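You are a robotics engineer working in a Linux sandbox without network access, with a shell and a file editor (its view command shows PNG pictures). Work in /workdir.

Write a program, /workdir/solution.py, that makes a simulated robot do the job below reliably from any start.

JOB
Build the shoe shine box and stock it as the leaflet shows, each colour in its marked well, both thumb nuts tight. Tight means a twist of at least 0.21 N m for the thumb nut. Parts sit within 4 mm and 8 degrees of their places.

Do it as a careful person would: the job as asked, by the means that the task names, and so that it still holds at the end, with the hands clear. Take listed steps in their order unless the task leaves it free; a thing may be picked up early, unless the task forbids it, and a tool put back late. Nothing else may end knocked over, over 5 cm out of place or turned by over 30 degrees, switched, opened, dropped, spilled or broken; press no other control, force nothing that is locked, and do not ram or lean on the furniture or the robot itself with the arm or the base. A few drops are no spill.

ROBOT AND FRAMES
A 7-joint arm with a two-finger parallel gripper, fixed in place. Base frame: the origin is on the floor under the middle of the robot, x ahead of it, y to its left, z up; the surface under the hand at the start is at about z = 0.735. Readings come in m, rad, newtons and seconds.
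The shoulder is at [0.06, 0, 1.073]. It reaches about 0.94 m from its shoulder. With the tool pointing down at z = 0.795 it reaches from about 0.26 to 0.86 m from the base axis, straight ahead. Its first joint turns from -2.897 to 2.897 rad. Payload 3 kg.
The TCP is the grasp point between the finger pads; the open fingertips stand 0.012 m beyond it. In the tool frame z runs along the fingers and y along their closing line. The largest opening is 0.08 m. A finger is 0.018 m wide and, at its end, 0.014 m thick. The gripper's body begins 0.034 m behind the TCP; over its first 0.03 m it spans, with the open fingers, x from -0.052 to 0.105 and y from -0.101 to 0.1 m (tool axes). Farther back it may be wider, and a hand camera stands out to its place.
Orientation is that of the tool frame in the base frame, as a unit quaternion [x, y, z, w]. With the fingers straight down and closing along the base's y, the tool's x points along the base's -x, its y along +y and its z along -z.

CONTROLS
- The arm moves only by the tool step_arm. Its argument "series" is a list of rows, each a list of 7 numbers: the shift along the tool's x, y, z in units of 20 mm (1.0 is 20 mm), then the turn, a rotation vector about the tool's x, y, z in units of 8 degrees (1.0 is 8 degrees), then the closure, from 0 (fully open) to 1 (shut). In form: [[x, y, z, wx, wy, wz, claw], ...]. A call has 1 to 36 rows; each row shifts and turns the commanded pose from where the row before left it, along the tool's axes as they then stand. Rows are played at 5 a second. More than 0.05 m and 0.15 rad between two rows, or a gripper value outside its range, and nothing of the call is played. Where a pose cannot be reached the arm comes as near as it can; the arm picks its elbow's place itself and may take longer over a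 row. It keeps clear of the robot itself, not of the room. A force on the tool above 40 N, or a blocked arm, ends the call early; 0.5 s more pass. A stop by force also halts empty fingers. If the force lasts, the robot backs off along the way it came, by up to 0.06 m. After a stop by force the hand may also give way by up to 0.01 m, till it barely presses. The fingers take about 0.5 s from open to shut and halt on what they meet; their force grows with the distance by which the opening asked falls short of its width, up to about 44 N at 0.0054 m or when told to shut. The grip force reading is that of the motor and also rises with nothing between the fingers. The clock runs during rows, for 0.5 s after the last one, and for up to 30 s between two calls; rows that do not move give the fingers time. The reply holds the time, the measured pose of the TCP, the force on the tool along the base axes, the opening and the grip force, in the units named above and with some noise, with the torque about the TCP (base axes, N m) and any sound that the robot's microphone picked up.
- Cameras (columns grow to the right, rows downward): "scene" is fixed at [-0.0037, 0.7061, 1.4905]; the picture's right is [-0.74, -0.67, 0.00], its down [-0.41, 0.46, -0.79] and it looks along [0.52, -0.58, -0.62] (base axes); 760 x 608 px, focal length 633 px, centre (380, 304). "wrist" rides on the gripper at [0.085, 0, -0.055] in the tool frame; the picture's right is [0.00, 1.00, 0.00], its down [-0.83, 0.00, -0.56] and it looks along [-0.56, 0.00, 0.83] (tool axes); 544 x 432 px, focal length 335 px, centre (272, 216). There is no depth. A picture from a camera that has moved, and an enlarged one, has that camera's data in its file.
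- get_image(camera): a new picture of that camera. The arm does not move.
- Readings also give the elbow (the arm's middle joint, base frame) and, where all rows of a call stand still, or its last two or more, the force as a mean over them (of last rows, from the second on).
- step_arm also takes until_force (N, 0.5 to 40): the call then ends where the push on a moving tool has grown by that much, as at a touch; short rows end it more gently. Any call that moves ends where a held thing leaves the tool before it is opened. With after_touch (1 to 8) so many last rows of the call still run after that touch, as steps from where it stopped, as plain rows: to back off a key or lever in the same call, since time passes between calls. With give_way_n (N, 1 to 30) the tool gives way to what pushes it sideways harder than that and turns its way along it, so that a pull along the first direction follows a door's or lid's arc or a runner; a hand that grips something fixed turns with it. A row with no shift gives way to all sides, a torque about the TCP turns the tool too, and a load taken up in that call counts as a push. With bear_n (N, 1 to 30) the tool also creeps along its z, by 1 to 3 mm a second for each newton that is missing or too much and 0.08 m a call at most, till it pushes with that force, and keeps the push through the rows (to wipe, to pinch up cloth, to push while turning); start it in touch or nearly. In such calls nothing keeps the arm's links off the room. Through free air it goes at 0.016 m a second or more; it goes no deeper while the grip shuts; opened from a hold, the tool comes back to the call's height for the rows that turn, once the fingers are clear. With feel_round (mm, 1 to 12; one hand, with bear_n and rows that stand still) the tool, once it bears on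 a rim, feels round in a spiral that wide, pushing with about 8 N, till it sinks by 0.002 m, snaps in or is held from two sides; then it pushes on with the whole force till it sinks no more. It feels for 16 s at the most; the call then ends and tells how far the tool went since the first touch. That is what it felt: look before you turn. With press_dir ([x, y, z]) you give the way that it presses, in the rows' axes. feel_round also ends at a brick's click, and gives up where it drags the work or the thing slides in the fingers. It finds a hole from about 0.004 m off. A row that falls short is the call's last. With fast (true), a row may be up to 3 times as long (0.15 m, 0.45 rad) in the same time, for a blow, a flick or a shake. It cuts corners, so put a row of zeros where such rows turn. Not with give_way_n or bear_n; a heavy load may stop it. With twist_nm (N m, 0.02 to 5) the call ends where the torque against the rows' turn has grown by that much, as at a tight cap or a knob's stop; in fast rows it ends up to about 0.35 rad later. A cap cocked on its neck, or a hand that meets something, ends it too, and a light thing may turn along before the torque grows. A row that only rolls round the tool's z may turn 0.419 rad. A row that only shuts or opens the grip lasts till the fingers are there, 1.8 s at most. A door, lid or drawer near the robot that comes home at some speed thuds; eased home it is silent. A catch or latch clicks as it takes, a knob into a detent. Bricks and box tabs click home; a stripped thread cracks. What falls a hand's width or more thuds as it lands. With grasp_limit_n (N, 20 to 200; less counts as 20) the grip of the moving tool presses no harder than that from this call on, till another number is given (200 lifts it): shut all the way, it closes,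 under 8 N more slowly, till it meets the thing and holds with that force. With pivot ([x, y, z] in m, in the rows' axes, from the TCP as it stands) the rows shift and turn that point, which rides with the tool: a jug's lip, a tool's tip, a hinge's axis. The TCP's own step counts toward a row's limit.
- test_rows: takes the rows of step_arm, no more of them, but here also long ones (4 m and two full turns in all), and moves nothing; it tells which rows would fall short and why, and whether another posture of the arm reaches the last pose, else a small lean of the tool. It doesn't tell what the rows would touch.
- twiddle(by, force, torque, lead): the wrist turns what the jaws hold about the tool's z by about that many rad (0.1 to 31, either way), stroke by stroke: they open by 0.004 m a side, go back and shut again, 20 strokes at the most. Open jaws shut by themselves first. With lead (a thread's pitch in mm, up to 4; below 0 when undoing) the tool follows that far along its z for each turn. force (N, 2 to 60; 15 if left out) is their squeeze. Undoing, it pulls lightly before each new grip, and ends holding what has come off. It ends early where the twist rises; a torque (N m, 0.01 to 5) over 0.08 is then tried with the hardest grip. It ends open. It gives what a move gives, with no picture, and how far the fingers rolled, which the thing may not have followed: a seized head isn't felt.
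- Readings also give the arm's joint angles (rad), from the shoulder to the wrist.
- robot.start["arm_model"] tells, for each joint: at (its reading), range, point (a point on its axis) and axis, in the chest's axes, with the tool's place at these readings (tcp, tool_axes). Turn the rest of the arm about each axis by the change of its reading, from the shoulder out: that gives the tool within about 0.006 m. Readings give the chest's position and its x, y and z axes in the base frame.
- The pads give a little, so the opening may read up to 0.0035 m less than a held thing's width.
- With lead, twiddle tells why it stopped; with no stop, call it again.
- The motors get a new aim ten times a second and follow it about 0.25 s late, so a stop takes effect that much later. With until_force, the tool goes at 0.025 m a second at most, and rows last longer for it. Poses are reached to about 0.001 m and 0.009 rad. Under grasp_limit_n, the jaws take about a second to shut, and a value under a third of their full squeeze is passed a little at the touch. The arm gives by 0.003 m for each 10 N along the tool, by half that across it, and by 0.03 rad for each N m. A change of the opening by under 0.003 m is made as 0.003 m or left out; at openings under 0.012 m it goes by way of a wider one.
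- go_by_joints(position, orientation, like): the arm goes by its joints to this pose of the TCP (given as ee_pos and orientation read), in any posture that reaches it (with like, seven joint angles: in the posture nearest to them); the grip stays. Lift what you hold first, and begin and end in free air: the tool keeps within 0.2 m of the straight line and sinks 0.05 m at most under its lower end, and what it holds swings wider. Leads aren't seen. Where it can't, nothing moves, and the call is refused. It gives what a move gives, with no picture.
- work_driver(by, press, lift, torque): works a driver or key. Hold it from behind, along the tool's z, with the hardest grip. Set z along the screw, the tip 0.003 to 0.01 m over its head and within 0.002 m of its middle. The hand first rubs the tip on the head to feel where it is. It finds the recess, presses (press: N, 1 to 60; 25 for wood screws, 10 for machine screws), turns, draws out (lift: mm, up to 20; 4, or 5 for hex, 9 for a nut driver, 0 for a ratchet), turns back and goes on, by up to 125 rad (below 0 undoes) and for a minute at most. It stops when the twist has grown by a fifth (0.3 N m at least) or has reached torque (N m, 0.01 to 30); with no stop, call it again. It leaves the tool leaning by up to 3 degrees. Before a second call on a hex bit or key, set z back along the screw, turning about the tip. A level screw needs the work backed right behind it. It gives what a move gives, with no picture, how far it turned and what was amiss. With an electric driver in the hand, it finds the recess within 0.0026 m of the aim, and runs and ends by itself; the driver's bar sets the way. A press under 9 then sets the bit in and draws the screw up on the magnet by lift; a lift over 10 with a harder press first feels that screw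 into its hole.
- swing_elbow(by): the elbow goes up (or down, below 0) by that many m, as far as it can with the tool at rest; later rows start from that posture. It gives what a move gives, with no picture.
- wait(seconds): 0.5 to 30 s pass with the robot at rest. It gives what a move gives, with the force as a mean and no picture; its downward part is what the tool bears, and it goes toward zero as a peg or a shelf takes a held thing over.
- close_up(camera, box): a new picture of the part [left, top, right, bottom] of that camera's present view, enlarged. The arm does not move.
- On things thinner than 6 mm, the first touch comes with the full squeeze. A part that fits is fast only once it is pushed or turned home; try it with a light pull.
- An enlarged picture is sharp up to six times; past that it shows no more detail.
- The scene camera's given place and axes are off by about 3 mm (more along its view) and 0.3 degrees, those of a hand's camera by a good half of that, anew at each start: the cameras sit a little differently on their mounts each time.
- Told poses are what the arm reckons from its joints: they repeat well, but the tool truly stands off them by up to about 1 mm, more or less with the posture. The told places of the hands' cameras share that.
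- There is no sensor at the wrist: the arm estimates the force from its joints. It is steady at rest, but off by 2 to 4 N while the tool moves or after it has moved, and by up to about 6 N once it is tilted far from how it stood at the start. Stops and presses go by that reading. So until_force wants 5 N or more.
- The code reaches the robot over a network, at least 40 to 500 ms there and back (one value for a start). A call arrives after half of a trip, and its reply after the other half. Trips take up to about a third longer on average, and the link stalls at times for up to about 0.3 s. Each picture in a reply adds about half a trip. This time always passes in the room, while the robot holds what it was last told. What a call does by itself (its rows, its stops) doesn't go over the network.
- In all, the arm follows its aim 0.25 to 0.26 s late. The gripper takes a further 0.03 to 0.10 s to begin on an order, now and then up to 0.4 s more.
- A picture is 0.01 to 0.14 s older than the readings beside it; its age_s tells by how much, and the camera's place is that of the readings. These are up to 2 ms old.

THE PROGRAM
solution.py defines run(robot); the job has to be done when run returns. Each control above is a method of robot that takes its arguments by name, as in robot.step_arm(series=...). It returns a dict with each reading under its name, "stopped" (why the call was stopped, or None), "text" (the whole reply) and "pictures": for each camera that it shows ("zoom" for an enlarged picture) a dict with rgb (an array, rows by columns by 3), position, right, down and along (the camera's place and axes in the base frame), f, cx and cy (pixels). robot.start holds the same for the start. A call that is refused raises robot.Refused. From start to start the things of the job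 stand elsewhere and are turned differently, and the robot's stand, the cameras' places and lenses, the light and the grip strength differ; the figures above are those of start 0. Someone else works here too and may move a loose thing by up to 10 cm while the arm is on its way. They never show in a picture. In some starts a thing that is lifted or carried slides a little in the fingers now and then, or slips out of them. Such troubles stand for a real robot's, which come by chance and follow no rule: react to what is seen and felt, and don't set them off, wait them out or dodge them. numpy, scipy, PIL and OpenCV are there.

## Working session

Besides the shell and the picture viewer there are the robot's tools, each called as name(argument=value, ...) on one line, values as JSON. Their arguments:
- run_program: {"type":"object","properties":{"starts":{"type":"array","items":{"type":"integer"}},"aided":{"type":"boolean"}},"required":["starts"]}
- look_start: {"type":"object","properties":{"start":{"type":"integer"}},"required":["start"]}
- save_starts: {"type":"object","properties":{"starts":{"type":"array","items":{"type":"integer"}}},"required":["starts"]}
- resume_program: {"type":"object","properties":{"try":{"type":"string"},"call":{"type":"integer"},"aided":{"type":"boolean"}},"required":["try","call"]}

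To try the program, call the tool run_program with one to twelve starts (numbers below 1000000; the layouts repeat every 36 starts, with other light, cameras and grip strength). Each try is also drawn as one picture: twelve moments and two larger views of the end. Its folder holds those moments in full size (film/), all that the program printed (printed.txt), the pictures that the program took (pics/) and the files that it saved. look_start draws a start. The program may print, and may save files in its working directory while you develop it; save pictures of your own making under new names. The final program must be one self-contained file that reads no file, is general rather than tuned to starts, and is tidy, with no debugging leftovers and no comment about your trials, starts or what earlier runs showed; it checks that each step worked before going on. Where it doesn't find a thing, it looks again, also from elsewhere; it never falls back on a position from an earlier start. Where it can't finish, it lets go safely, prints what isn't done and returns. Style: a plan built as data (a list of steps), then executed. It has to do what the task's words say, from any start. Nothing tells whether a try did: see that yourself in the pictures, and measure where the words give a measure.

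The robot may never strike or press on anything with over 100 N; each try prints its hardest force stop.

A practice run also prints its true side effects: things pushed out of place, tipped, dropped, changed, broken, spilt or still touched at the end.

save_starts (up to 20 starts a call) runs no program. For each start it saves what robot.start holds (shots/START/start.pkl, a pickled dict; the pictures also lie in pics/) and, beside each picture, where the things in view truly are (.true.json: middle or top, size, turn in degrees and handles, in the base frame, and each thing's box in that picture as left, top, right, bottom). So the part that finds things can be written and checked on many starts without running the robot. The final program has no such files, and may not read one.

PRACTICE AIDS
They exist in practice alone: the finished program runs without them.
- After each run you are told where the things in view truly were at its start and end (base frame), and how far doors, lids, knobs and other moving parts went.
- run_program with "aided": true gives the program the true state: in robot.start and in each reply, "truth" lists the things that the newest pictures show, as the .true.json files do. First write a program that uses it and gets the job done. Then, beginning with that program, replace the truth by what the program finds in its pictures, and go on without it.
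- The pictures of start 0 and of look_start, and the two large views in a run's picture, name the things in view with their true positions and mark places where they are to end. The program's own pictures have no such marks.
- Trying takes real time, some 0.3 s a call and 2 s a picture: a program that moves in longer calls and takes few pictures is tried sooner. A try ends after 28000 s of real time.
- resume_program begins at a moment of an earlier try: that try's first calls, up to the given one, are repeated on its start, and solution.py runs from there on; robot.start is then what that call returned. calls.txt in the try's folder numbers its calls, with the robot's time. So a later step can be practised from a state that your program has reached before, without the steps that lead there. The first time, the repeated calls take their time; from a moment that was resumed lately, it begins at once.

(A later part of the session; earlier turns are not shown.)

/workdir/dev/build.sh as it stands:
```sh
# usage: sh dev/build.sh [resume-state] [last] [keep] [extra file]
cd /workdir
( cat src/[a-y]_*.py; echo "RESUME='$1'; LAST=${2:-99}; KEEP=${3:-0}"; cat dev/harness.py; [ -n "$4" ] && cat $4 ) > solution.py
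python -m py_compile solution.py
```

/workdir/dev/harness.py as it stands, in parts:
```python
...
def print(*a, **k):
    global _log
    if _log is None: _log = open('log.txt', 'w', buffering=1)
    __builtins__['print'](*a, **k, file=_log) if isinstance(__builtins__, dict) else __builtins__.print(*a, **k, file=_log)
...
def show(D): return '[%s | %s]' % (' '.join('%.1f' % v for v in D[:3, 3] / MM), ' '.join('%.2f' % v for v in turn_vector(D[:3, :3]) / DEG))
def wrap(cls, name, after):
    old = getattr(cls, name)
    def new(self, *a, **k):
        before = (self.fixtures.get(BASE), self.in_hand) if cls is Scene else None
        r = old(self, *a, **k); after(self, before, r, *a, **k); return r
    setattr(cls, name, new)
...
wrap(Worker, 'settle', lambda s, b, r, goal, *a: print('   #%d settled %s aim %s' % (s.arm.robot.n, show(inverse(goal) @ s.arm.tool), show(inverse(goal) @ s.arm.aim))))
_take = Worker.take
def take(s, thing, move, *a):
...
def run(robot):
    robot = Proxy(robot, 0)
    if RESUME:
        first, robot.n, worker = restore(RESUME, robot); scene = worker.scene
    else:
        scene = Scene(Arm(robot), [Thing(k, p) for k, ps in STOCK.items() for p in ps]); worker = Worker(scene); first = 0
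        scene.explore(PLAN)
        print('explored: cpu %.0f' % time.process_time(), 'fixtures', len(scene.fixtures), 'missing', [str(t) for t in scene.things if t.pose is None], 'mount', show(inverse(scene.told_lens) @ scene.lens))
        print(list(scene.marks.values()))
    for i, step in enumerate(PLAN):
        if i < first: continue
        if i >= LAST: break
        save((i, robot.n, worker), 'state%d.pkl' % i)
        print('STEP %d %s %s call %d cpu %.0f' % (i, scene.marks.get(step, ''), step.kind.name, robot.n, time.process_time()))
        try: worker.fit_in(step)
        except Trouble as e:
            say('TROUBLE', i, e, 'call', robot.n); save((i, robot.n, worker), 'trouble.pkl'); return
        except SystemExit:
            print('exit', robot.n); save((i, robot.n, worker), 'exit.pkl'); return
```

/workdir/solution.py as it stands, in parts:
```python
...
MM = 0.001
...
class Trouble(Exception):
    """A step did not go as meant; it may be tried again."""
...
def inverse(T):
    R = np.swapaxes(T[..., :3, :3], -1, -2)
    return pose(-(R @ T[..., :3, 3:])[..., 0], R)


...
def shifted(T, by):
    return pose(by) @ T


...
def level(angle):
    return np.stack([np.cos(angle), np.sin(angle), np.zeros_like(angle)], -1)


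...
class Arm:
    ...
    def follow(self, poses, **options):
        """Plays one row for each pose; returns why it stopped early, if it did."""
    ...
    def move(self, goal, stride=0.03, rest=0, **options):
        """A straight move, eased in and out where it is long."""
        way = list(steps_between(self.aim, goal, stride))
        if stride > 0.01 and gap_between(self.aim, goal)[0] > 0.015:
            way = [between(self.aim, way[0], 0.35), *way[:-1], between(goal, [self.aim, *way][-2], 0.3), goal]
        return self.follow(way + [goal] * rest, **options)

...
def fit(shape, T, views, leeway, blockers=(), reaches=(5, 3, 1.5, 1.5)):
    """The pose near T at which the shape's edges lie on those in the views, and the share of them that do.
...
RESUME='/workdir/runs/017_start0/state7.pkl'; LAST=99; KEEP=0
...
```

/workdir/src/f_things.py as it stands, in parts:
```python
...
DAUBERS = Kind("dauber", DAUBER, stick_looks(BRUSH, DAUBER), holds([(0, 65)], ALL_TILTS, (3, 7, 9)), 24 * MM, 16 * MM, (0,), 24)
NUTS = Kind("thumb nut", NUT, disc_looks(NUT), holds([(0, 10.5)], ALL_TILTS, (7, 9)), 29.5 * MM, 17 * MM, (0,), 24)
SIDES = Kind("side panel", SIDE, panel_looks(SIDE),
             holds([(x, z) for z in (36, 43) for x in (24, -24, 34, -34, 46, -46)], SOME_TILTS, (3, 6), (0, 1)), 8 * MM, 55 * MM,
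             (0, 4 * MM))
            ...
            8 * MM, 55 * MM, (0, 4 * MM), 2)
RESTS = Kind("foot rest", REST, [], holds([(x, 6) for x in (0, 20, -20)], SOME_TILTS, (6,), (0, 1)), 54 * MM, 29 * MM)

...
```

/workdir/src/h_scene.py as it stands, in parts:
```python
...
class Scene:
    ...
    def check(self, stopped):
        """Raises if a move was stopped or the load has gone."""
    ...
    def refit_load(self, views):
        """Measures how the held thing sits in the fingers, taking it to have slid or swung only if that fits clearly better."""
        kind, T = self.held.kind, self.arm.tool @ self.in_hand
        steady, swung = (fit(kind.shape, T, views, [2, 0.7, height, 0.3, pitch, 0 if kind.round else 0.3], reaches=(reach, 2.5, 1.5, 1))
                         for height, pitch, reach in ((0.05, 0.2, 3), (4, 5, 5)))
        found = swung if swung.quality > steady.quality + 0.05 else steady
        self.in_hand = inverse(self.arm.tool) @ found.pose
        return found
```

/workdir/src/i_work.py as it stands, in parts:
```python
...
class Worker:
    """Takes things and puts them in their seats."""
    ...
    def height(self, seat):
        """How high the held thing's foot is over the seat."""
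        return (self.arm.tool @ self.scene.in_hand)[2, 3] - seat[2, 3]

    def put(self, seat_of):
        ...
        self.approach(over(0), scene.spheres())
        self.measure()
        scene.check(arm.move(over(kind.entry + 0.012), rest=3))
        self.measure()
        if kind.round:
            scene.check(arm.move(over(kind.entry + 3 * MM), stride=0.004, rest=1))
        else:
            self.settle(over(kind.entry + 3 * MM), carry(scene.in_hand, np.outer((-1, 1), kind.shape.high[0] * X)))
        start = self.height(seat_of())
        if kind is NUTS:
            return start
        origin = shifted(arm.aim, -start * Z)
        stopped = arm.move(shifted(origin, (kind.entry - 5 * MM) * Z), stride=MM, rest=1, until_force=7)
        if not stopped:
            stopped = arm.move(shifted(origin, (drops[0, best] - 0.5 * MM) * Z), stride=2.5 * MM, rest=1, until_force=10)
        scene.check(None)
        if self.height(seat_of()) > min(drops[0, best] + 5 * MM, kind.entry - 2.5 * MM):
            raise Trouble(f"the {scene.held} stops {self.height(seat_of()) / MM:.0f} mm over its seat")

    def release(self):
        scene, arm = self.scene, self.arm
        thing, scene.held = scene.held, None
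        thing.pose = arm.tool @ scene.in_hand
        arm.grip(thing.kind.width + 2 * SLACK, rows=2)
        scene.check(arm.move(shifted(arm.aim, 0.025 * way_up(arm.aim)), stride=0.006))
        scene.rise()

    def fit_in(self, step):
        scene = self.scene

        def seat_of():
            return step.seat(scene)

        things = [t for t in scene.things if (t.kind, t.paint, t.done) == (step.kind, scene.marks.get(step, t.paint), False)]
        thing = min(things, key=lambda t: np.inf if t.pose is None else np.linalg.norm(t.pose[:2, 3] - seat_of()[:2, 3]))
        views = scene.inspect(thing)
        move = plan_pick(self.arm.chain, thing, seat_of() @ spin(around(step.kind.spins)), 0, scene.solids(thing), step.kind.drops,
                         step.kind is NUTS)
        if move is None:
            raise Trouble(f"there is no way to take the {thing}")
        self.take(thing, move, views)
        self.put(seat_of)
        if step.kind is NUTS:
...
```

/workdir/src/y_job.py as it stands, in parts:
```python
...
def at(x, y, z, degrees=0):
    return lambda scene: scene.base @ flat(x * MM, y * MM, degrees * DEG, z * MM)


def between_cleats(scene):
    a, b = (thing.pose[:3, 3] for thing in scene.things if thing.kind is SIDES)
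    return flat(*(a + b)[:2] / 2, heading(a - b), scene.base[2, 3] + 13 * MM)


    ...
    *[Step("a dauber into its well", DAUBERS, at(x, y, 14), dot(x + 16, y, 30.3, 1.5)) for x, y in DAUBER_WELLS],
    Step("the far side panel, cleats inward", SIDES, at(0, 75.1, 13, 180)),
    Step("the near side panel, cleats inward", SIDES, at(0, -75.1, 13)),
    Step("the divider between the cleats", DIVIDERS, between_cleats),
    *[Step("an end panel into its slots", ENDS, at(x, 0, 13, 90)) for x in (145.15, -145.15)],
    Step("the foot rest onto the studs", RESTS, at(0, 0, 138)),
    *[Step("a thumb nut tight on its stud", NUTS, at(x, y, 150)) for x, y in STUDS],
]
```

View /tmp/a.jpg

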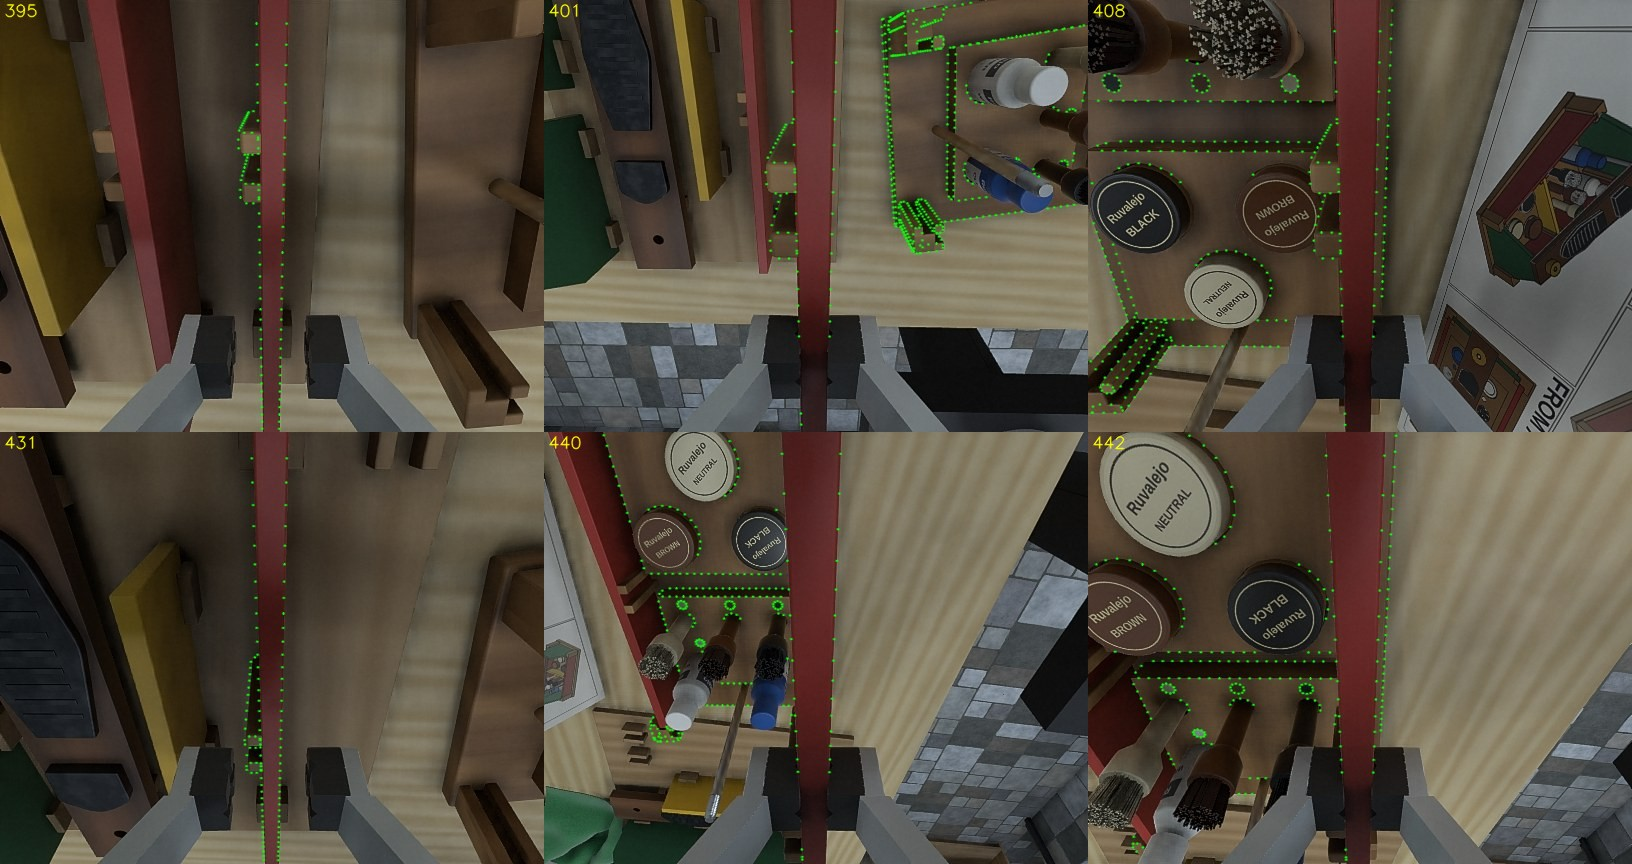

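```bash
cd /workdir && head -3 runs/020_start0/calls.txt; python - <<'E'
s=open('src/h_scene.py').read()
a=s.index("        steady, swung ="); b=s.index("        found = swung")
s=s[:a]+'''        steady = fit(kind.shape, T, views, [2, 0.7, 0.05, 0.3, 0.2, 0] if kind.round else [0.05, 0.7, 0.05, 0, 0.03, 0.1], reaches=(3, 2, 1.5, 1))
        swung = fit(kind.shape, T, views, [3, 0.7, 4, 0.3, 5, 0] if kind.round else [3, 0.7, 4, 0, 5, 0.1], reaches=(5, 2.5, 1.5, 1))
'''+s[b:]
open('src/h_scene.py','w').write(s)
s=open('src/i_work.py').read()
a=s.index("        start = self.height(seat_of())"); b=s.index("    def release(")
s=s[:a]+'''        if kind is NUTS:
            return
        self.lower(seat_of(), drops[0, best])

    def stir(self, depth):
        """Sinks slowly by depth while going round in small circles, so that an edge that has caught slips into its seat."""
        rows = np.arange(1, 21)
        radius = 1.4 * MM * np.minimum(1, (20 - rows) / 3)
        offsets = radius[:, None] * level(rows * np.pi / 3) - np.outer(rows / 20 * depth, Z)
        self.scene.check(self.arm.follow(shifted(self.arm.aim, offsets), until_force=25) and None)

    def lower(self, seat, drop):
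        """Lowers the held thing from over its seat till it is home, or within the drop of that."""
        arm, kind = self.arm, self.scene.held.kind

        def down_to(height, stride, force):
            stopped = arm.move(shifted(arm.aim, (height - self.height(seat)) * Z), stride=stride, rest=1, until_force=force)
            self.scene.check(None)
            return stopped

        if kind.round:
            down_to(kind.entry - 5 * MM, MM, 7)
        for _ in range(3):
            if self.height(seat) > kind.entry - 3.5 * MM:
                self.stir(np.clip(self.height(seat) - kind.entry, 0, 3 * MM) + 4 * MM)
            stopped = down_to(drop + 5 * MM, 3 * MM, 10) if self.height(seat) > drop + 7 * MM else None
            stopped = stopped or down_to(drop - 0.5 * MM, 1.5 * MM, 8)
            if self.height(seat) < min(drop + 4 * MM, kind.entry - 2.5 * MM):
                return
            self.stir(2 * MM)
        raise Trouble(f"the {self.scene.held} stops {self.height(seat) / MM:.0f} mm over its seat")

'''+s[b:]
open('src/i_work.py','w').write(s)
s=open('src/y_job.py').read()
s=s.replace(", 13, 180)",", 14, 180)").replace("-75.1, 13)","-75.1, 14)").replace("at(x, 0, 13, 90)","at(x, 0, 14, 90)").replace("+ 13 * MM","+ 14 * MM").replace("at(0, 0, 138)","at(0, 0, 139)").replace("at(x, y, 150)","at(x, y, 151)")
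open('src/y_job.py','w').write(s)
s=open('src/f_things.py').read()
s=s.replace("8 * MM, 55 * MM","8 * MM, 54 * MM").replace("54 * MM, 29 * MM","54 * MM, 28 * MM").replace("29.5 * MM, 17 * MM","29.5 * MM, 16 * MM")
open('src/f_things.py','w').write(s)
s=open('dev/harness.py').read()
s=s.replace("if i < first: continue","if i < first or i < FIRST: continue")
s=s.replace("_take = Worker.take","wrap(Worker, 'stir', lambda s, b, r, d: print('   #%d stirred %s force %s' % (s.arm.robot.n, show(inverse(s.scene.base) @ s.arm.tool @ s.scene.in_hand), s.arm.force)))\n_take = Worker.take")
open('dev/harness.py','w').write(s)
open('dev/build.sh','w').write('''# usage: [RESUME=state] [FIRST=n] [LAST=n] [KEEP=1] [EXTRA=file] sh dev/build.sh
cd /workdir
( cat src/[a-y]_*.py; echo "RESUME='$RESUME'; FIRST=${FIRST:-0}; LAST=${LAST:-99}; KEEP=${KEEP:-0}"; cat dev/harness.py; [ -n "$EXTRA" ] && cat $EXTRA ) > solution.py
python -m py_compile solution.py
''')
E
FIRST=8 sh dev/build.sh
```

```text
1 1.8 s step_arm
2 3.8 s go_by_joints
3 5.0 s wait
```

run_program(starts=[0,3,5])

```text
start 0: the program ran to its end; ended at 505 s after 294 calls; force stops 0; side effects: shine nut1 is still touched; picture: runs/021_start0/film.png
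truly, at the start (base frame, m): shine box base middle [0.553, 0.07, 0.818], turned -81.0 degrees; green end panel middle [0.473, 0.499, 0.805], turned 0.0 degrees; red side panel middle [0.553, 0.342, 0.769], turned 0.0 degrees; green end panel middle [0.631, 0.5, 0.805], turned 0.0 degrees; red side panel middle [0.553, 0.297, 0.769], turned 0.0 degrees; yellow divider middle [0.552, 0.382, 0.769], turned 0.0 degrees; foot rest middle [0.552, 0.442, 0.762], turned 0.0 degrees; black polish tin middle [0.481, -0.368, 0.753], turned 7.0 degrees; black dauber middle [0.359, -0.284, 0.787], turned 125.0 degrees; brown polish tin middle [0.438, -0.172, 0.753], turned -136.0 degrees; brown dauber middle [0.622, -0.374, 0.787], turned -113.0 degrees; cream polish tin middle [0.588, -0.143, 0.753], turned -94.0 degrees; cream dauber middle [0.683, -0.379, 0.779], turned 68.0 degrees; blue bottle middle [0.616, -0.269, 0.789], turned -69.0 degrees; white bottle middle [0.372, -0.155, 0.789], turned -127.0 degrees; thumb nut middle [0.681, -0.296, 0.744], turned 151.0 degrees
truly, at the end (base frame, m): shine box base middle [0.553, 0.07, 0.818], turned -81.0 degrees; green end panel middle [0.529, 0.212, 0.811], turned 9.0 degrees; red side panel middle [0.482, 0.057, 0.775], turned -81.0 degrees; green end panel middle [0.577, -0.073, 0.811], turned -171.0 degrees; yellow divider middle [0.553, 0.069, 0.775], turned 10.0 degrees; foot rest middle [0.552, 0.07, 0.883], turned -80.0 degrees; black polish tin middle [0.481, -0.368, 0.753], turned 7.0 degrees; black dauber middle [0.359, -0.284, 0.787], turned 125.0 degrees; brown polish tin middle [0.438, -0.172, 0.753], turned -136.0 degrees; brown dauber middle [0.622, -0.374, 0.787], turned -113.0 degrees; cream dauber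 middle [0.683, -0.379, 0.779], turned 68.0 degrees; blue bottle middle [0.616, -0.269, 0.789], turned -69.0 degrees; white bottle middle [0.372, -0.155, 0.789], turned -127.0 degrees; thumb nut middle [0.681, -0.296, 0.744], turned 151.0 degrees; thumb nut middle [0.532, 0.19, 0.913], turned 108.0 degrees; panel board middle [0.552, 0.397, 0.746], turned -90.0 degrees

start 3: the program ran to its end; ended at 460 s after 278 calls; force stops 0; side effects: none; picture: runs/021_start3/film.png
truly, at the start (base frame, m): shine box base middle [0.509, 0.385, 0.818], turned -42.0 degrees; green end panel middle [0.153, 0.633, 0.805], turned 43.0 degrees; red side panel middle [0.318, 0.57, 0.769], turned 43.0 degrees; green end panel middle [0.27, 0.74, 0.805], turned 43.0 degrees; red side panel middle [0.349, 0.537, 0.769], turned 43.0 degrees; yellow divider middle [0.291, 0.6, 0.769], turned 43.0 degrees; foot rest middle [0.251, 0.644, 0.762], turned 43.0 degrees; black polish tin middle [0.798, 0.052, 0.753], turned 132.0 degrees; black dauber middle [0.732, 0.286, 0.787], turned 88.0 degrees; brown polish tin middle [0.592, 0.063, 0.753], turned 73.0 degrees; brown dauber middle [0.863, 0.087, 0.779], turned 66.0 degrees; cream polish tin middle [0.682, 0.079, 0.753], turned -166.0 degrees; cream dauber middle [0.87, 0.144, 0.787], turned -164.0 degrees; blue bottle middle [0.568, 0.153, 0.789], turned 102.0 degrees; white bottle middle [0.825, 0.194, 0.789], turned -55.0 degrees; thumb nut middle [0.665, 0.232, 0.751], turned -143.0 degrees
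truly, at the end (base frame, m): shine box base middle [0.509, 0.385, 0.818], turned -42.0 degrees; green end panel middle [0.4, 0.48, 0.811], turned 48.0 degrees; red side panel middle [0.461, 0.33, 0.775], turned -42.0 degrees; green end panel middle [0.617, 0.288, 0.811], turned -132.0 degrees; red side panel middle [0.557, 0.438, 0.775], turned 139.0 degrees; yellow divider middle [0.509, 0.384, 0.775], turned 48.0 degrees; foot rest middle [0.509, 0.384, 0.883], turned -42.0 degrees; black polish tin middle [0.798, 0.052, 0.753], turned 132.0 degrees; black dauber middle [0.732, 0.286, 0.787], turned 88.0 degrees; brown polish tin middle [0.592, 0.063, 0.753], turned 73.0 degrees; brown dauber middle [0.863, 0.087, 0.779], turned 66.0 degrees; cream polish tin middle [0.682, 0.079, 0.753], turned -166.0 degrees; cream dauber middle [0.87, 0.144, 0.787], turned -164.0 degrees; blue bottle middle [0.568, 0.153, 0.789], turned 102.0 degrees; white bottle middle [0.825, 0.194, 0.789], turned -55.0 degrees; thumb nut middle [0.665, 0.232, 0.751], turned -143.0 degrees
TROUBLE 14 there is no way to take the yellow thumb nut call 278

start 5: the program ran to its end; ended at 494 s after 270 calls; force stops 0; side effects: none; picture: runs/021_start5/film.png
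truly, at the start (base frame, m): shine box base middle [0.391, 0.341, 0.818], turned -53.0 degrees; green end panel middle [0.03, 0.579, 0.805], turned 45.0 degrees; red side panel middle [0.198, 0.523, 0.769], turned 45.0 degrees; green end panel middle [0.142, 0.691, 0.805], turned 45.0 degrees; red side panel middle [0.23, 0.491, 0.769], turned 45.0 degrees; yellow divider middle [0.17, 0.552, 0.769], turned 45.0 degrees; foot rest middle [0.127, 0.594, 0.762], turned 45.0 degrees; black polish tin middle [0.696, 0.007, 0.753], turned 1.0 degrees; black dauber middle [0.636, -0.072, 0.779], turned 81.0 degrees; brown polish tin middle [0.601, 0.045, 0.753], turned 45.0 degrees; brown dauber middle [0.759, 0.199, 0.779], turned 31.0 degrees; cream polish tin middle [0.583, -0.035, 0.753], turned 124.0 degrees; cream dauber middle [0.751, 0.045, 0.779], turned -169.0 degrees; blue bottle middle [0.578, 0.105, 0.789], turned 112.0 degrees; white bottle middle [0.745, 0.112, 0.789], turned -78.0 degrees; thumb nut middle [0.596, 0.228, 0.751], turned -105.0 degrees
truly, at the end (base frame, m): shine box base middle [0.391, 0.341, 0.818], turned -53.0 degrees; green end panel middle [0.478, 0.224, 0.811], turned 37.0 degrees; red side panel middle [0.334, 0.298, 0.775], turned -53.0 degrees; green end panel middle [0.305, 0.457, 0.811], turned 37.0 degrees; red side panel middle [0.449, 0.384, 0.775], turned 126.0 degrees; yellow divider middle [0.392, 0.341, 0.775], turned 37.0 degrees; foot rest middle [0.391, 0.341, 0.883], turned -53.0 degrees; black polish tin middle [0.696, 0.007, 0.753], turned 1.0 degrees; black dauber middle [0.636, -0.072, 0.779], turned 81.0 degrees; brown polish tin middle [0.601, 0.045, 0.753], turned 45.0 degrees; brown dauber middle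 [0.759, 0.199, 0.779], turned 31.0 degrees; cream polish tin middle [0.583, -0.035, 0.753], turned 124.0 degrees; cream dauber middle [0.751, 0.045, 0.779], turned -169.0 degrees; blue bottle middle [0.578, 0.105, 0.789], turned 112.0 degrees; white bottle middle [0.745, 0.112, 0.789], turned -78.0 degrees; thumb nut middle [0.596, 0.228, 0.751], turned -105.0 degrees
TROUBLE 14 there is no way to take the yellow thumb nut call 270
```

```bash
cd /workdir && ls && wc -l src/*.py dev/* && ls runs | tail -20
```

```text
__pycache__
dev
pics
runs
shots
solution.py
src
start0
   126 src/a_head.py
   165 src/b_shapes.py
   144 src/c_arm.py
   140 src/d_sight.py
   176 src/e_search.py
   112 src/f_things.py
   166 src/g_plan.py
   208 src/h_scene.py
   156 src/i_work.py
    40 src/y_job.py
    68 dev/Pbase.pkl
     1 dev/both.sh
     4 dev/build.sh
    21 dev/e1.py
    24 dev/e2.py
    31 dev/e3.py
    41 dev/e4.py
    17 dev/hand.py
    88 dev/harness.py
    46 dev/kit.py
    20 dev/label.py
    47 dev/labels.pkl
    48 dev/lib.py
    26 dev/mbase.py
    32 dev/mbase2.py
    78 dev/meas.py
    42 dev/mparts.py
    38 dev/mrack.py
    23 dev/pfit.py
    11 dev/see.py
    25 dev/tfind.py
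    11 dev/viz.py
  2175 total
011_start26
011_start29
011_start30
011_start33
011_start7
012_start0
013_start0
014_start0
015_start0
016_start0
016_start2
016_start3
017_start0
017_start3
018_start0
019_start0
020_start0
021_start0
021_start3
021_start5
```

```bash
cd /workdir && cat src/a_head.py src/b_shapes.py src/c_arm.py
```

```text
"""Builds and stocks the shoe shine box in the order of its leaflet.

Every thing is a known shape whose pose is fitted to the hand camera's pictures. Grasps are chosen by sampling
and checked for reach and clearance; a part is aligned by eye just above its place and then set down by touch.
Lengths are in metres, angles in radians, poses are 4 x 4 matrices in the base frame.
"""
from collections import namedtuple
from dataclasses import dataclass, field

import cv2
import numpy as np
from scipy.optimize import linear_sum_assignment
from scipy.spatial import ConvexHull
from scipy.spatial.transform import Rotation

MM = 0.001
DEG = np.pi / 180
TABLE = 0.735
OPEN = 0.08
X, Y, Z = np.eye(3)


class Trouble(Exception):
    """A step did not go as meant; it may be tried again."""


# ---------------------------------------------------------------------------------------------- geometry

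def unit(v):
    return v / np.maximum(np.linalg.norm(v, axis=-1, keepdims=True), 1e-12)


def turn(vector):
    """Rotation matrices of rotation vectors."""
    vector = np.asarray(vector, float)
    return Rotation.from_rotvec(vector.reshape(-1, 3)).as_matrix().reshape(vector.shape[:-1] + (3, 3))


def turn_vector(R):
    return Rotation.from_matrix(R.reshape(-1, 3, 3)).as_rotvec().reshape(R.shape[:-2] + (3,))


def pose(p=(0, 0, 0), R=np.eye(3)):
    p, R = np.asarray(p, float), np.asarray(R, float)
    T = np.zeros(np.broadcast_shapes(p.shape[:-1], R.shape[:-2]) + (4, 4))
    T[..., :3, :3], T[..., :3, 3], T[..., 3, 3] = R, p, 1
    return T


def spin(angle, axis=Z):
    return pose(R=turn(np.multiply.outer(angle, axis)))


def flat(x, y, yaw, z=TABLE):
    return pose(np.stack(np.broadcast_arrays(x, y, z), -1)) @ spin(yaw)


def inverse(T):
    R = np.swapaxes(T[..., :3, :3], -1, -2)
    return pose(-(R @ T[..., :3, 3:])[..., 0], R)


def carry(T, points):
    """Points (n, 3) of a frame, expressed in the frame's parent."""
    return points @ np.swapaxes(T[..., :3, :3], -1, -2) + T[..., None, :3, 3]


def place(T, point):
    return T[..., :3, :3] @ np.asarray(point, float) + T[..., :3, 3]


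def shifted(T, by):
    return pose(by) @ T


def nudged(T, step):
    """The pose moved by a shift and a rotation vector, both in its own axes."""
    return T @ pose(step[..., :3], turn(step[..., 3:]))


def between(A, B, share):
    share = np.asarray(share, float)[..., None]
    return pose(A[:3, 3] + share * (B[:3, 3] - A[:3, 3]), A[:3, :3] @ turn(share * turn_vector(A[:3, :3].T @ B[:3, :3])))


def gap_between(A, B):
    """Distance and angle from one pose to another."""
    return np.linalg.norm(A[:3, 3] - B[:3, 3]), np.linalg.norm(turn_vector(A[:3, :3].T @ B[:3, :3]))


def steps_between(A, B, stride):
    """Poses from A on to B, at most stride and 0.12 rad apart."""
    distance, angle = gap_between(A, B)
    count = int(np.ceil(max(distance / stride, angle / 0.12, 1)))
    return between(A, B, np.arange(1, count + 1) / count)


def heading(v):
    return np.arctan2(v[..., 1], v[..., 0])


def level(angle):
    return np.stack([np.cos(angle), np.sin(angle), np.zeros_like(angle)], -1)


def angle_between(a, b):
    return np.arccos(np.clip((unit(a) * unit(b)).sum(-1), -1, 1))


def tip_onto(a, b):
    """The smallest rotation that takes direction a to direction b."""
    return turn(unit(np.cross(a, b) + 1e-9 * Y) * angle_between(a, b)[..., None])


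def grid(*axes):
    return [a.ravel() for a in np.meshgrid(*axes, indexing="ij")]


def around(count):
    return np.arange(count) * 2 * np.pi / count


def tool_axes(yaw, lean=0.0):
    """Fingers down, the camera looking towards yaw, the fingertips swung that way by lean."""
    return turn(np.multiply.outer(yaw, Z)) @ turn(np.multiply.outer(np.pi - lean, Y))



# ---------------------------------------------------------------------------------------------- shapes

def box(xs, ys, zs):
    return np.stack(grid(xs, ys, zs), 1).astype(float)


def ring(radius, z, x=0, y=0, count=24):
    return radius * level(around(count)) + (x, y, z)


def lathe(profile, x=0, y=0):
    """The pieces of a turned body, from its (radius, height) pairs."""
    return [np.concatenate([ring(*low, x, y), ring(*high, x, y)]) for low, high in zip(profile, profile[1:]) if high[1] > low[1]]


def slab(outline, zs):
    """A level plate from one half of its outline."""
    return np.concatenate([box((x,), (-y, y), zs) for x, y in outline])


def mirrored(corners, xs=(1, -1), ys=(1, -1)):
    return [corners * (x, y, 1) for x in xs for y in ys]


class Shape:
    """A rigid thing, given in millimetres as convex pieces.

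    The edges of its blocks, the outline of its turned profile, its circles (radius, z, x, y) and its printed
    circles show in pictures; plain pieces only take up room.
    """

    def __init__(self, blocks=(), profile=(), circles=(), printed=(), plain=(), spacing=5):
        self.profile = np.array(profile, float).reshape(-1, 2) * MM
        self.spacing = spacing * MM
        hulls = [ConvexHull(corners * MM) for corners in [*blocks, *lathe(profile), *plain]]
        self.planes = [np.unique(np.round(hull.equations, 7) + 0.0, axis=0) for hull in hulls]
        self.bounds = np.array([(hull.min_bound, hull.max_bound) for hull in hulls])
        self.low, self.high = self.bounds[:, 0].min(0), self.bounds[:, 1].max(0)
        self.middle = (self.low + self.high) / 2
        self.corners = np.concatenate([hull.points for hull in hulls])
        creases = [crease for hull, planes in zip(hulls[:len(blocks)], self.planes) for crease in self._creases(hull, planes)]
        self.rims = np.concatenate([np.zeros((0, 3, 3)), *creases, *self._turned_rims()])
        lines = [np.column_stack([c[:, 0], unit(np.cross(c[:, 1], c[:, 2])), np.zeros(len(c))]) for c in creases]
        for circle in [*profile, *circles, *printed]:
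            points = ring(*circle, count=max(10, int(7 * circle[0] / spacing)) + 8 * bool(profile)) * MM
            lines.append(np.column_stack([points, unit(np.cross(Z, points - points.mean(0))), [circle in printed] * len(points)]))
        self.lines = np.concatenate([np.zeros((0, 7)), *lines])
        self.skin, self.normals = self._skin(hulls)

    def _line(self, a, b):
        count = max(2, int(np.linalg.norm(b - a) / self.spacing))
        return a + (b - a) * ((np.arange(count) + 0.8) / (count + 0.6))[:, None]

    def _creases(self, hull, planes):
        """For each edge of a block, points on it with the normals of the two faces that meet there."""
        on = (np.abs(hull.points @ planes[:, :3].T + planes[:, 3]) < 0.01 * MM).astype(int)
        for i, j in np.argwhere(np.triu(on @ on.T, 1) >= 2):
            faces = planes[on[i] * on[j] > 0][:2, :3]
            yield np.array([(point, *faces) for point in self._line(hull.points[i], hull.points[j])])

    def _turned_rims(self):
        """The same for the turned profile, taken as a body of twenty facets."""
        corners = np.array([(r, 0, z) for r, z in self.profile])
        if len(corners) == 0:
            return
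        normals = np.array([-Z, *unit(np.cross(Y, np.diff(corners, axis=0))), Z])
        rims = [(corner, below, above) for corner, below, above in zip(corners, normals, normals[1:]) if np.cross(above, below)[1] > 0]
        for a, b, normal in zip(corners, corners[1:], normals[1:]):
            if b[2] > a[2]:
                rims += [(point, *turn(np.outer([-9 * DEG, 9 * DEG], Z)) @ normal) for point in self._line(a, b)]
        yield from carry(spin(around(20)), np.reshape(rims, (-1, 3))).reshape(20, -1, 3, 3)

    def _skin(self, hulls):
        """Points spread over the outer surface, with their normals."""
        rows = []
        for hull in hulls:
            for corners, plane in zip(hull.points[hull.simplices], hull.equations):
                count = int(np.ptp(corners, axis=0).max() / self.spacing * 2) + 2
                a, b = grid(*[np.linspace(0, 1, count)] * 2)
                points = np.stack([a, b, 1 - a - b], 1)[a + b < 1.001] @ corners
                rows.append(np.hstack([points, np.tile(plane[:3], (len(points), 1))]))
        rows = np.concatenate(rows)
        rows = rows[self.distance(rows[:, :3] + 0.3 * MM * rows[:, 3:]) > 0.1 * MM]
        rows = rows[np.argsort(-np.linalg.norm(rows[:, :3] - self.middle, axis=1), kind="stable")]
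        cells = np.round(np.hstack([(rows[:, :3] - self.middle) / self.spacing, rows[:, 3:] * 0.75]))
        rows = rows[np.unique(cells, axis=0, return_index=True)[1]]
        return rows[:, :3], rows[:, 3:]

    def distance(self, points, within=0.02):
        """How far points lie outside, never overestimated and capped at within."""
        distance = np.full(len(points), within)
        near = np.flatnonzero(((points > self.low - within) & (points < self.high + within)).all(1))
        for planes, (low, high) in zip(self.planes, self.bounds):
            close = near[((points[near] > low - within) & (points[near] < high + within)).all(1)]
            distance[close] = np.minimum(distance[close], (points[close] @ planes[:, :3].T + planes[:, 3]).max(1))
        return distance

    def hides(self, eye, points, margin=-0.3 * MM):
        """Which points the shape, grown by margin, hides from the eye."""
        hidden = np.zeros(len(points), bool)
        for planes in self.planes:
            slope = (points - eye) @ planes[:, :3].T
            crossing = (margin - planes[:, :3] @ eye - planes[:, 3]) / np.where(slope == 0, 1e-12, slope)
            enters, leaves = np.where(slope < 0, crossing, 0).max(1), np.where(slope < 0, 1, crossing).min(1)
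            hidden |= np.maximum(enters, 0) < np.minimum(leaves, 1)
        return hidden

    def edges(self, eye):
        """Points on the edges that the eye sees, the edges' directions, and which are printed lines."""
        lines = [self.lines]
        for (r0, z0), (r1, z1) in zip(self.profile, self.profile[1:]):
            cosine = (r0 + (r1 - r0) * (eye[2] - z0) / (z1 - z0)) / np.hypot(*eye[:2]) if z1 > z0 else 1
            for side in (1, -1) if abs(cosine) < 1 else ():
                out = level(heading(eye) + side * np.arccos(cosine))
                a, b = r0 * out + z0 * Z, r1 * out + z1 * Z
                lines.append([(*point, *unit(b - a), 0) for point in self._line(a, b)])
        lines = np.concatenate(lines)
        lines = lines[~self.hides(eye, lines[:, :3], -0.15 * MM)]
        return lines[:, :3], lines[:, 3:6], lines[:, 6] > 0


TIN_WELLS = [(88, 0), (38, 36), (38, -36)]
BOTTLE_WELLS = [(-88, 34), (-88, -34)]
DAUBER_WELLS = [(-38, 0), (-38, 42), (-38, -42)]
STUDS = [(-122, 0), (122, 0)]

BASE = Shape(
    blocks=[box((-160, 160), (-90, 90), (0, 13)), box((-112, -14), (-62, 62), (13, 30)), box((9, 115), (-63, 63), (13, 35.7)),
            *mirrored(box((133.4, 140.45), (63.3, 70.35), (13, 67.8))), *mirrored(box((133.4, 157), (79.8, 87), (13, 67.8))),
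            *mirrored(box((149.85, 157), (63.3, 87), (13, 67.8)))],
    circles=[*[(22.85, 35.7, *well) for well in TIN_WELLS], *[(15.7, 30, *well) for well in BOTTLE_WELLS],
             *[(7.63, 30, *well) for well in DAUBER_WELLS], *[(4, 30.3, x + 26, y) for x, y in BOTTLE_WELLS],
             *[(4, 30.3, x + 16, y) for x, y in DAUBER_WELLS]],
    plain=[piece for stud in STUDS for piece in lathe([(5, 13), (5, 167)], *stud)], spacing=6)
TIN = Shape(profile=[(21.9, 1.2), (22, 10.9), (21.9, 20.4)], printed=[(17.8, 21)], plain=lathe([(20.5, 0), (20.5, 21)]), spacing=3.5)
LID = Shape(profile=[(22, 10.9), (21.8, 20.7)], spacing=4)
BOTTLE = Shape(profile=[(15, 2), (15, 62), (8.8, 70.5), (10.4, 74), (10.4, 91.5)], plain=lathe([(13, 0), (14, 2)]), spacing=3.5)
DAUBER = Shape(profile=[(6.9, 1.5), (6.9, 50), (12, 57.8), (12, 72.4), (9.8, 72.4), (10.5, 87.5)], plain=lathe([(5.5, 0), (6, 2)]),
               spacing=3.5)
BRUSH = Shape(profile=[(12, 60), (12, 72.4), (10.5, 87.5)], spacing=4)
NUT = Shape(profile=[(9, 0), (9, 4.9), (14.7, 4.9), (14.7, 16)], circles=[(4.3, 16), (4.3, 0)], spacing=3)
SIDE = Shape(blocks=[box((-139, 139), (-4, 4), (0, 52)), *mirrored(box((4.7, 11.4), (4, 10), (0, 52)), ys=[1])])
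DIVIDER = Shape(blocks=[box((-70, 70), (-4, 4), (0, 52))])
END = Shape(blocks=[np.concatenate([box((-68.5, 68.5), (-4, 4), (0, 56)), box((-30, 30), (-4, 4), (125,))])])
REST = Shape(blocks=[box((-155, 155), (-27, 27), (0, 12)), slab([(-82.3, 4), (-78.5, 12), (-71, 20), (-44.7, 20)], (12, 17.3)),
                     slab([(-20, 15), (35, 24.3), (72, 17), (81, 10), (86, 3)], (12, 17))],
             circles=[(4.85, 12, *stud) for stud in STUDS], spacing=3.5)
RACK = Shape(blocks=[box((-160, 160), (-170, 80), (-18, -10))], spacing=8,
             plain=[*mirrored(box((98, 122), (-159, -92), (-10, 4)), ys=[1]), box((-70, 70), (-71, -49), (-10, 4)),
                    box((-150, 150), (47, 69), (-10, 4))])
TRAY = Shape(blocks=[box((-125, 125), (-160, 160), (0, 8)), box((-95, 95), (28, 62), (8, 24.5))],
             circles=[(8, 24.5, x, 45) for x in (-70, 0, 70)], spacing=8)
LEAFLET = Shape(blocks=[np.concatenate([box((-210, 210), (0, 1), (4,)), box((-210, 210), (147, 148), (260,))])],
                plain=[np.concatenate([box((-210, 210), (2, 175), (0,)), box((-210, 210), (149,), (258,))])], spacing=25)
LEAFLET_FOOT = Shape(blocks=[np.concatenate([box((-210, 210), (0, 1), (4,)), box((-210, 210), (55, 56), (100,))])], spacing=10)

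FINGER = Shape(plain=[box((-9, 9), (0, 14), (-7, 12)),
                      np.concatenate([box((-9, 9), (1, 15), (-7,)), box((-10.5, 10.5), (2, 27), (-25, -34))])], spacing=5)
PALM = Shape(plain=[np.concatenate([box((-19, 19), (-101, 101), (-34,)), box((-26, 26), (-102, 102), (-60, -112)),
                                    box((-31.6, 31.6), (-40, 40), (-100, -112))]),
                    box((-53, -29), (-16, 16), (-83, -46))], spacing=11)
CAMERA = Shape(plain=[box((73, 108), (-13, 13), (-83, -49)),
                      np.concatenate([box((25, 35), (-5, 5), (-99, -89)), box((75, 85), (-5, 5), (-77, -67))])], spacing=11)

# ---------------------------------------------------------------------------------------------- the arm

class Chain:
    """Kinematics of the arm, for many postures at once."""

    REST = np.array([0, 0, 0, 2.2, 0, 1.0, 0])

    def __init__(self, model, chest):
        self.at, self.axes = np.array(model["at"]), unit(np.array(model["axis"]))
        self.points = np.array(model["point"]) + chest
        self.low, self.high = np.array(model["range"]).T
        self.tool = pose(np.array(model["tcp"]) + chest, Rotation.from_matrix(np.transpose(model["tool_axes"])).as_matrix())
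        self.shoulder = self.points[0]
        self.cross = np.cross(np.eye(3), self.axes[:, None])

    def forward(self, q):
        """Tool poses, and each joint's point and axis."""
        R, p = np.tile(np.eye(3), (len(q), 1, 1)), np.zeros((len(q), 3))
        points, axes = [], []
        for K, point, axis, angle in zip(self.cross, self.points, self.axes, (q - self.at).T[..., None, None]):
            points.append(R @ point + p)
            axes.append(R @ axis)
            R = R @ (np.eye(3) + np.sin(angle) * K + (1 - np.cos(angle)) * (K @ K))
            p = points[-1] - R @ point
        return pose(p, R) @ self.tool, np.stack(points, 1), np.stack(axes, 1)

    def solve(self, goals, q, rounds=25, relax=0.0):
        """Postures near q that reach the goals, and which of them do. Relax keeps the joints off their stops."""
        q = np.array(np.broadcast_to(q, (len(goals), 7)))
        for left in range(rounds, -1, -1):
            T, points, axes = self.forward(q)
            spins = 0.3 * turn_vector(goals[:, :3, :3] @ np.swapaxes(T[:, :3, :3], 1, 2))
            error = np.concatenate([goals[:, :3, 3] - T[:, :3, 3], spins], 1)
            if left == 0:
                return q, np.linalg.norm(error, axis=1) < 0.5 * MM
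            J = np.concatenate([np.cross(axes, T[:, None, :3, 3] - points), 0.3 * axes], 2)
            pull = np.maximum(self.low + 0.5 - q, 0) - np.maximum(q - self.high + 0.5, 0)
            pull[:, 2] -= 0.3 * q[:, 2]
            pull *= relax * (left > 5)
            rest = error - np.einsum("nij,ni->nj", J, pull)
            step = pull + (J @ np.linalg.solve(np.swapaxes(J, 1, 2) @ J + 2e-4 * np.eye(6), rest[..., None]))[..., 0]
            q = np.clip(q + step / np.maximum(1, np.abs(step).max(1, keepdims=True) / 0.4), self.low, self.high)

    def postures(self, goals):
        """An elbow-up posture for each goal, and how far its joints keep from their stops (below 0: no reach)."""
        best, room = np.zeros((len(goals), 7)), np.full(len(goals), -1.0)
        for roll in (0.0, 1.5, -1.5):
            todo = np.flatnonzero(room < 0.25)
            if len(todo) == 0:
                break
            q = np.tile(self.REST, (len(todo), 1))
            q[:, 0], q[:, 4] = heading(place(goals[todo], -0.2 * Z) - self.shoulder), roll
            off = np.swapaxes(self.forward(q)[0][:, :3, :3], 1, 2) @ goals[todo, :3, :3]
            twist = np.arctan2(off[:, 1, 0] - off[:, 0, 1], off[:, 0, 0] + off[:, 1, 1])
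            middle = (self.low[6] + self.high[6]) / 2
            q[:, 6] = (twist - middle + np.pi) % (2 * np.pi) - np.pi + middle
            q, reached = self.solve(goals[todo], q, 30, relax=0.4)
            found = np.where(reached, self.room(q), -1)
            better = found > room[todo]
            best[todo[better]], room[todo[better]] = q[better], found[better]
        return best, room

    def room(self, q):
        """The least angle left to a stop; a nearly straight elbow and a far swung one count as stops."""
        stops = np.minimum(q - self.low, self.high - q).min(-1)
        return np.minimum.reduce([stops, q[..., 3] - 0.55, 1.9 - np.abs(q[..., 2]), 1.9 - np.abs(q[..., 4]) + 0.6])


class Arm:
    """Moves the tool to poses. Rows are steps from the commanded pose, so that pose is kept beside the measured one."""

    def __init__(self, robot):
        self.robot = robot
        self.chain = Chain(robot.start["arm_model"], np.round(robot.start["chest position"], 3))
        self.claw, self.trim = 0.0, np.eye(3)
        self.note(robot.start)
        self.aim = self.tool

    def note(self, reply):
        self.reply = reply
        self.q, self.gap = np.array(reply["joint angles"]), reply["finger_gap"]
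        self.force = np.array(reply.get("mean force", reply["ft_force"]))
        told = Rotation.from_quat(reply["orientation"]).as_matrix()
        finer = self.chain.forward(self.q[None])[0][0, :3, :3]
        self.read_axes = finer if np.abs(finer - told).max() < 0.006 else told
        self.tool = pose(reply["ee_pos"], self.read_axes @ self.trim)
        return reply["stopped"]

    def retrim(self, axes):
        """Takes the tool's axes from a finer source; later readings go on from there."""
        self.trim, self.tool = self.read_axes.T @ axes, pose(self.tool[:3, 3], axes)

    def call(self, control, **arguments):
        try:
            return self.note(getattr(self.robot, control)(**arguments))
        except self.robot.Refused as refusal:
            raise Trouble(f"{control} was refused: {refusal}") from None

    def follow(self, poses, **options):
        """Plays one row for each pose; returns why it stopped early, if it did."""
        for first in range(0, len(poses), 36):
            rows = []
            for T in poses[first:first + 36]:
                step = inverse(self.aim) @ T
                rows.append([*(step[:3, 3] / 0.02).tolist(), *(turn_vector(step[:3, :3]) / (8 * DEG)).tolist(), self.claw])
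                self.aim = T
            try:
                stopped = self.call("step_arm", series=rows, **options)
            finally:
                distance, angle = gap_between(self.aim, self.tool)
                if distance > 2.5 * MM or angle > 0.02:
                    self.aim = self.tool
            if stopped:
                self.aim = self.tool
                return stopped
        return None

    def move(self, goal, stride=0.03, rest=0, **options):
        """A straight move, eased in and out where it is long."""
        way = list(steps_between(self.aim, goal, stride))
        if stride > 0.01 and gap_between(self.aim, goal)[0] > 0.015:
            way = [between(self.aim, way[0], 0.35), *way[:-1], between(goal, [self.aim, *way][-2], 0.3), goal]
        return self.follow(way + [goal] * rest, **options)

    def jump(self, q):
        """Goes to a posture by the joints, or, if that is refused, by rows along the same way."""
        way = self.chain.forward(np.linspace(self.q, q, 3 + int(np.abs(q - self.q).sum() / 0.12)))[0]
        goal = way[-1]
        try:
            stopped = self.call("go_by_joints", position=goal[:3, 3].tolist(), like=q.tolist(),
                                orientation=Rotation.from_matrix(goal[:3, :3]).as_quat().tolist())
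        except Trouble:
            return self.follow([T for a, b in zip(way, way[1:]) for T in steps_between(a, b, 0.045)])
        self.aim = self.tool if stopped or gap_between(goal, self.tool)[0] > 2.5 * MM else goal
        return stopped

    def grip(self, gap, rows=1, **options):
        self.claw = float(np.clip(1 - gap / OPEN, 0, 1))
        return self.follow([self.aim] * rows, **options)

    def pause(self, seconds=0.5):
        self.call("wait", seconds=seconds)
```

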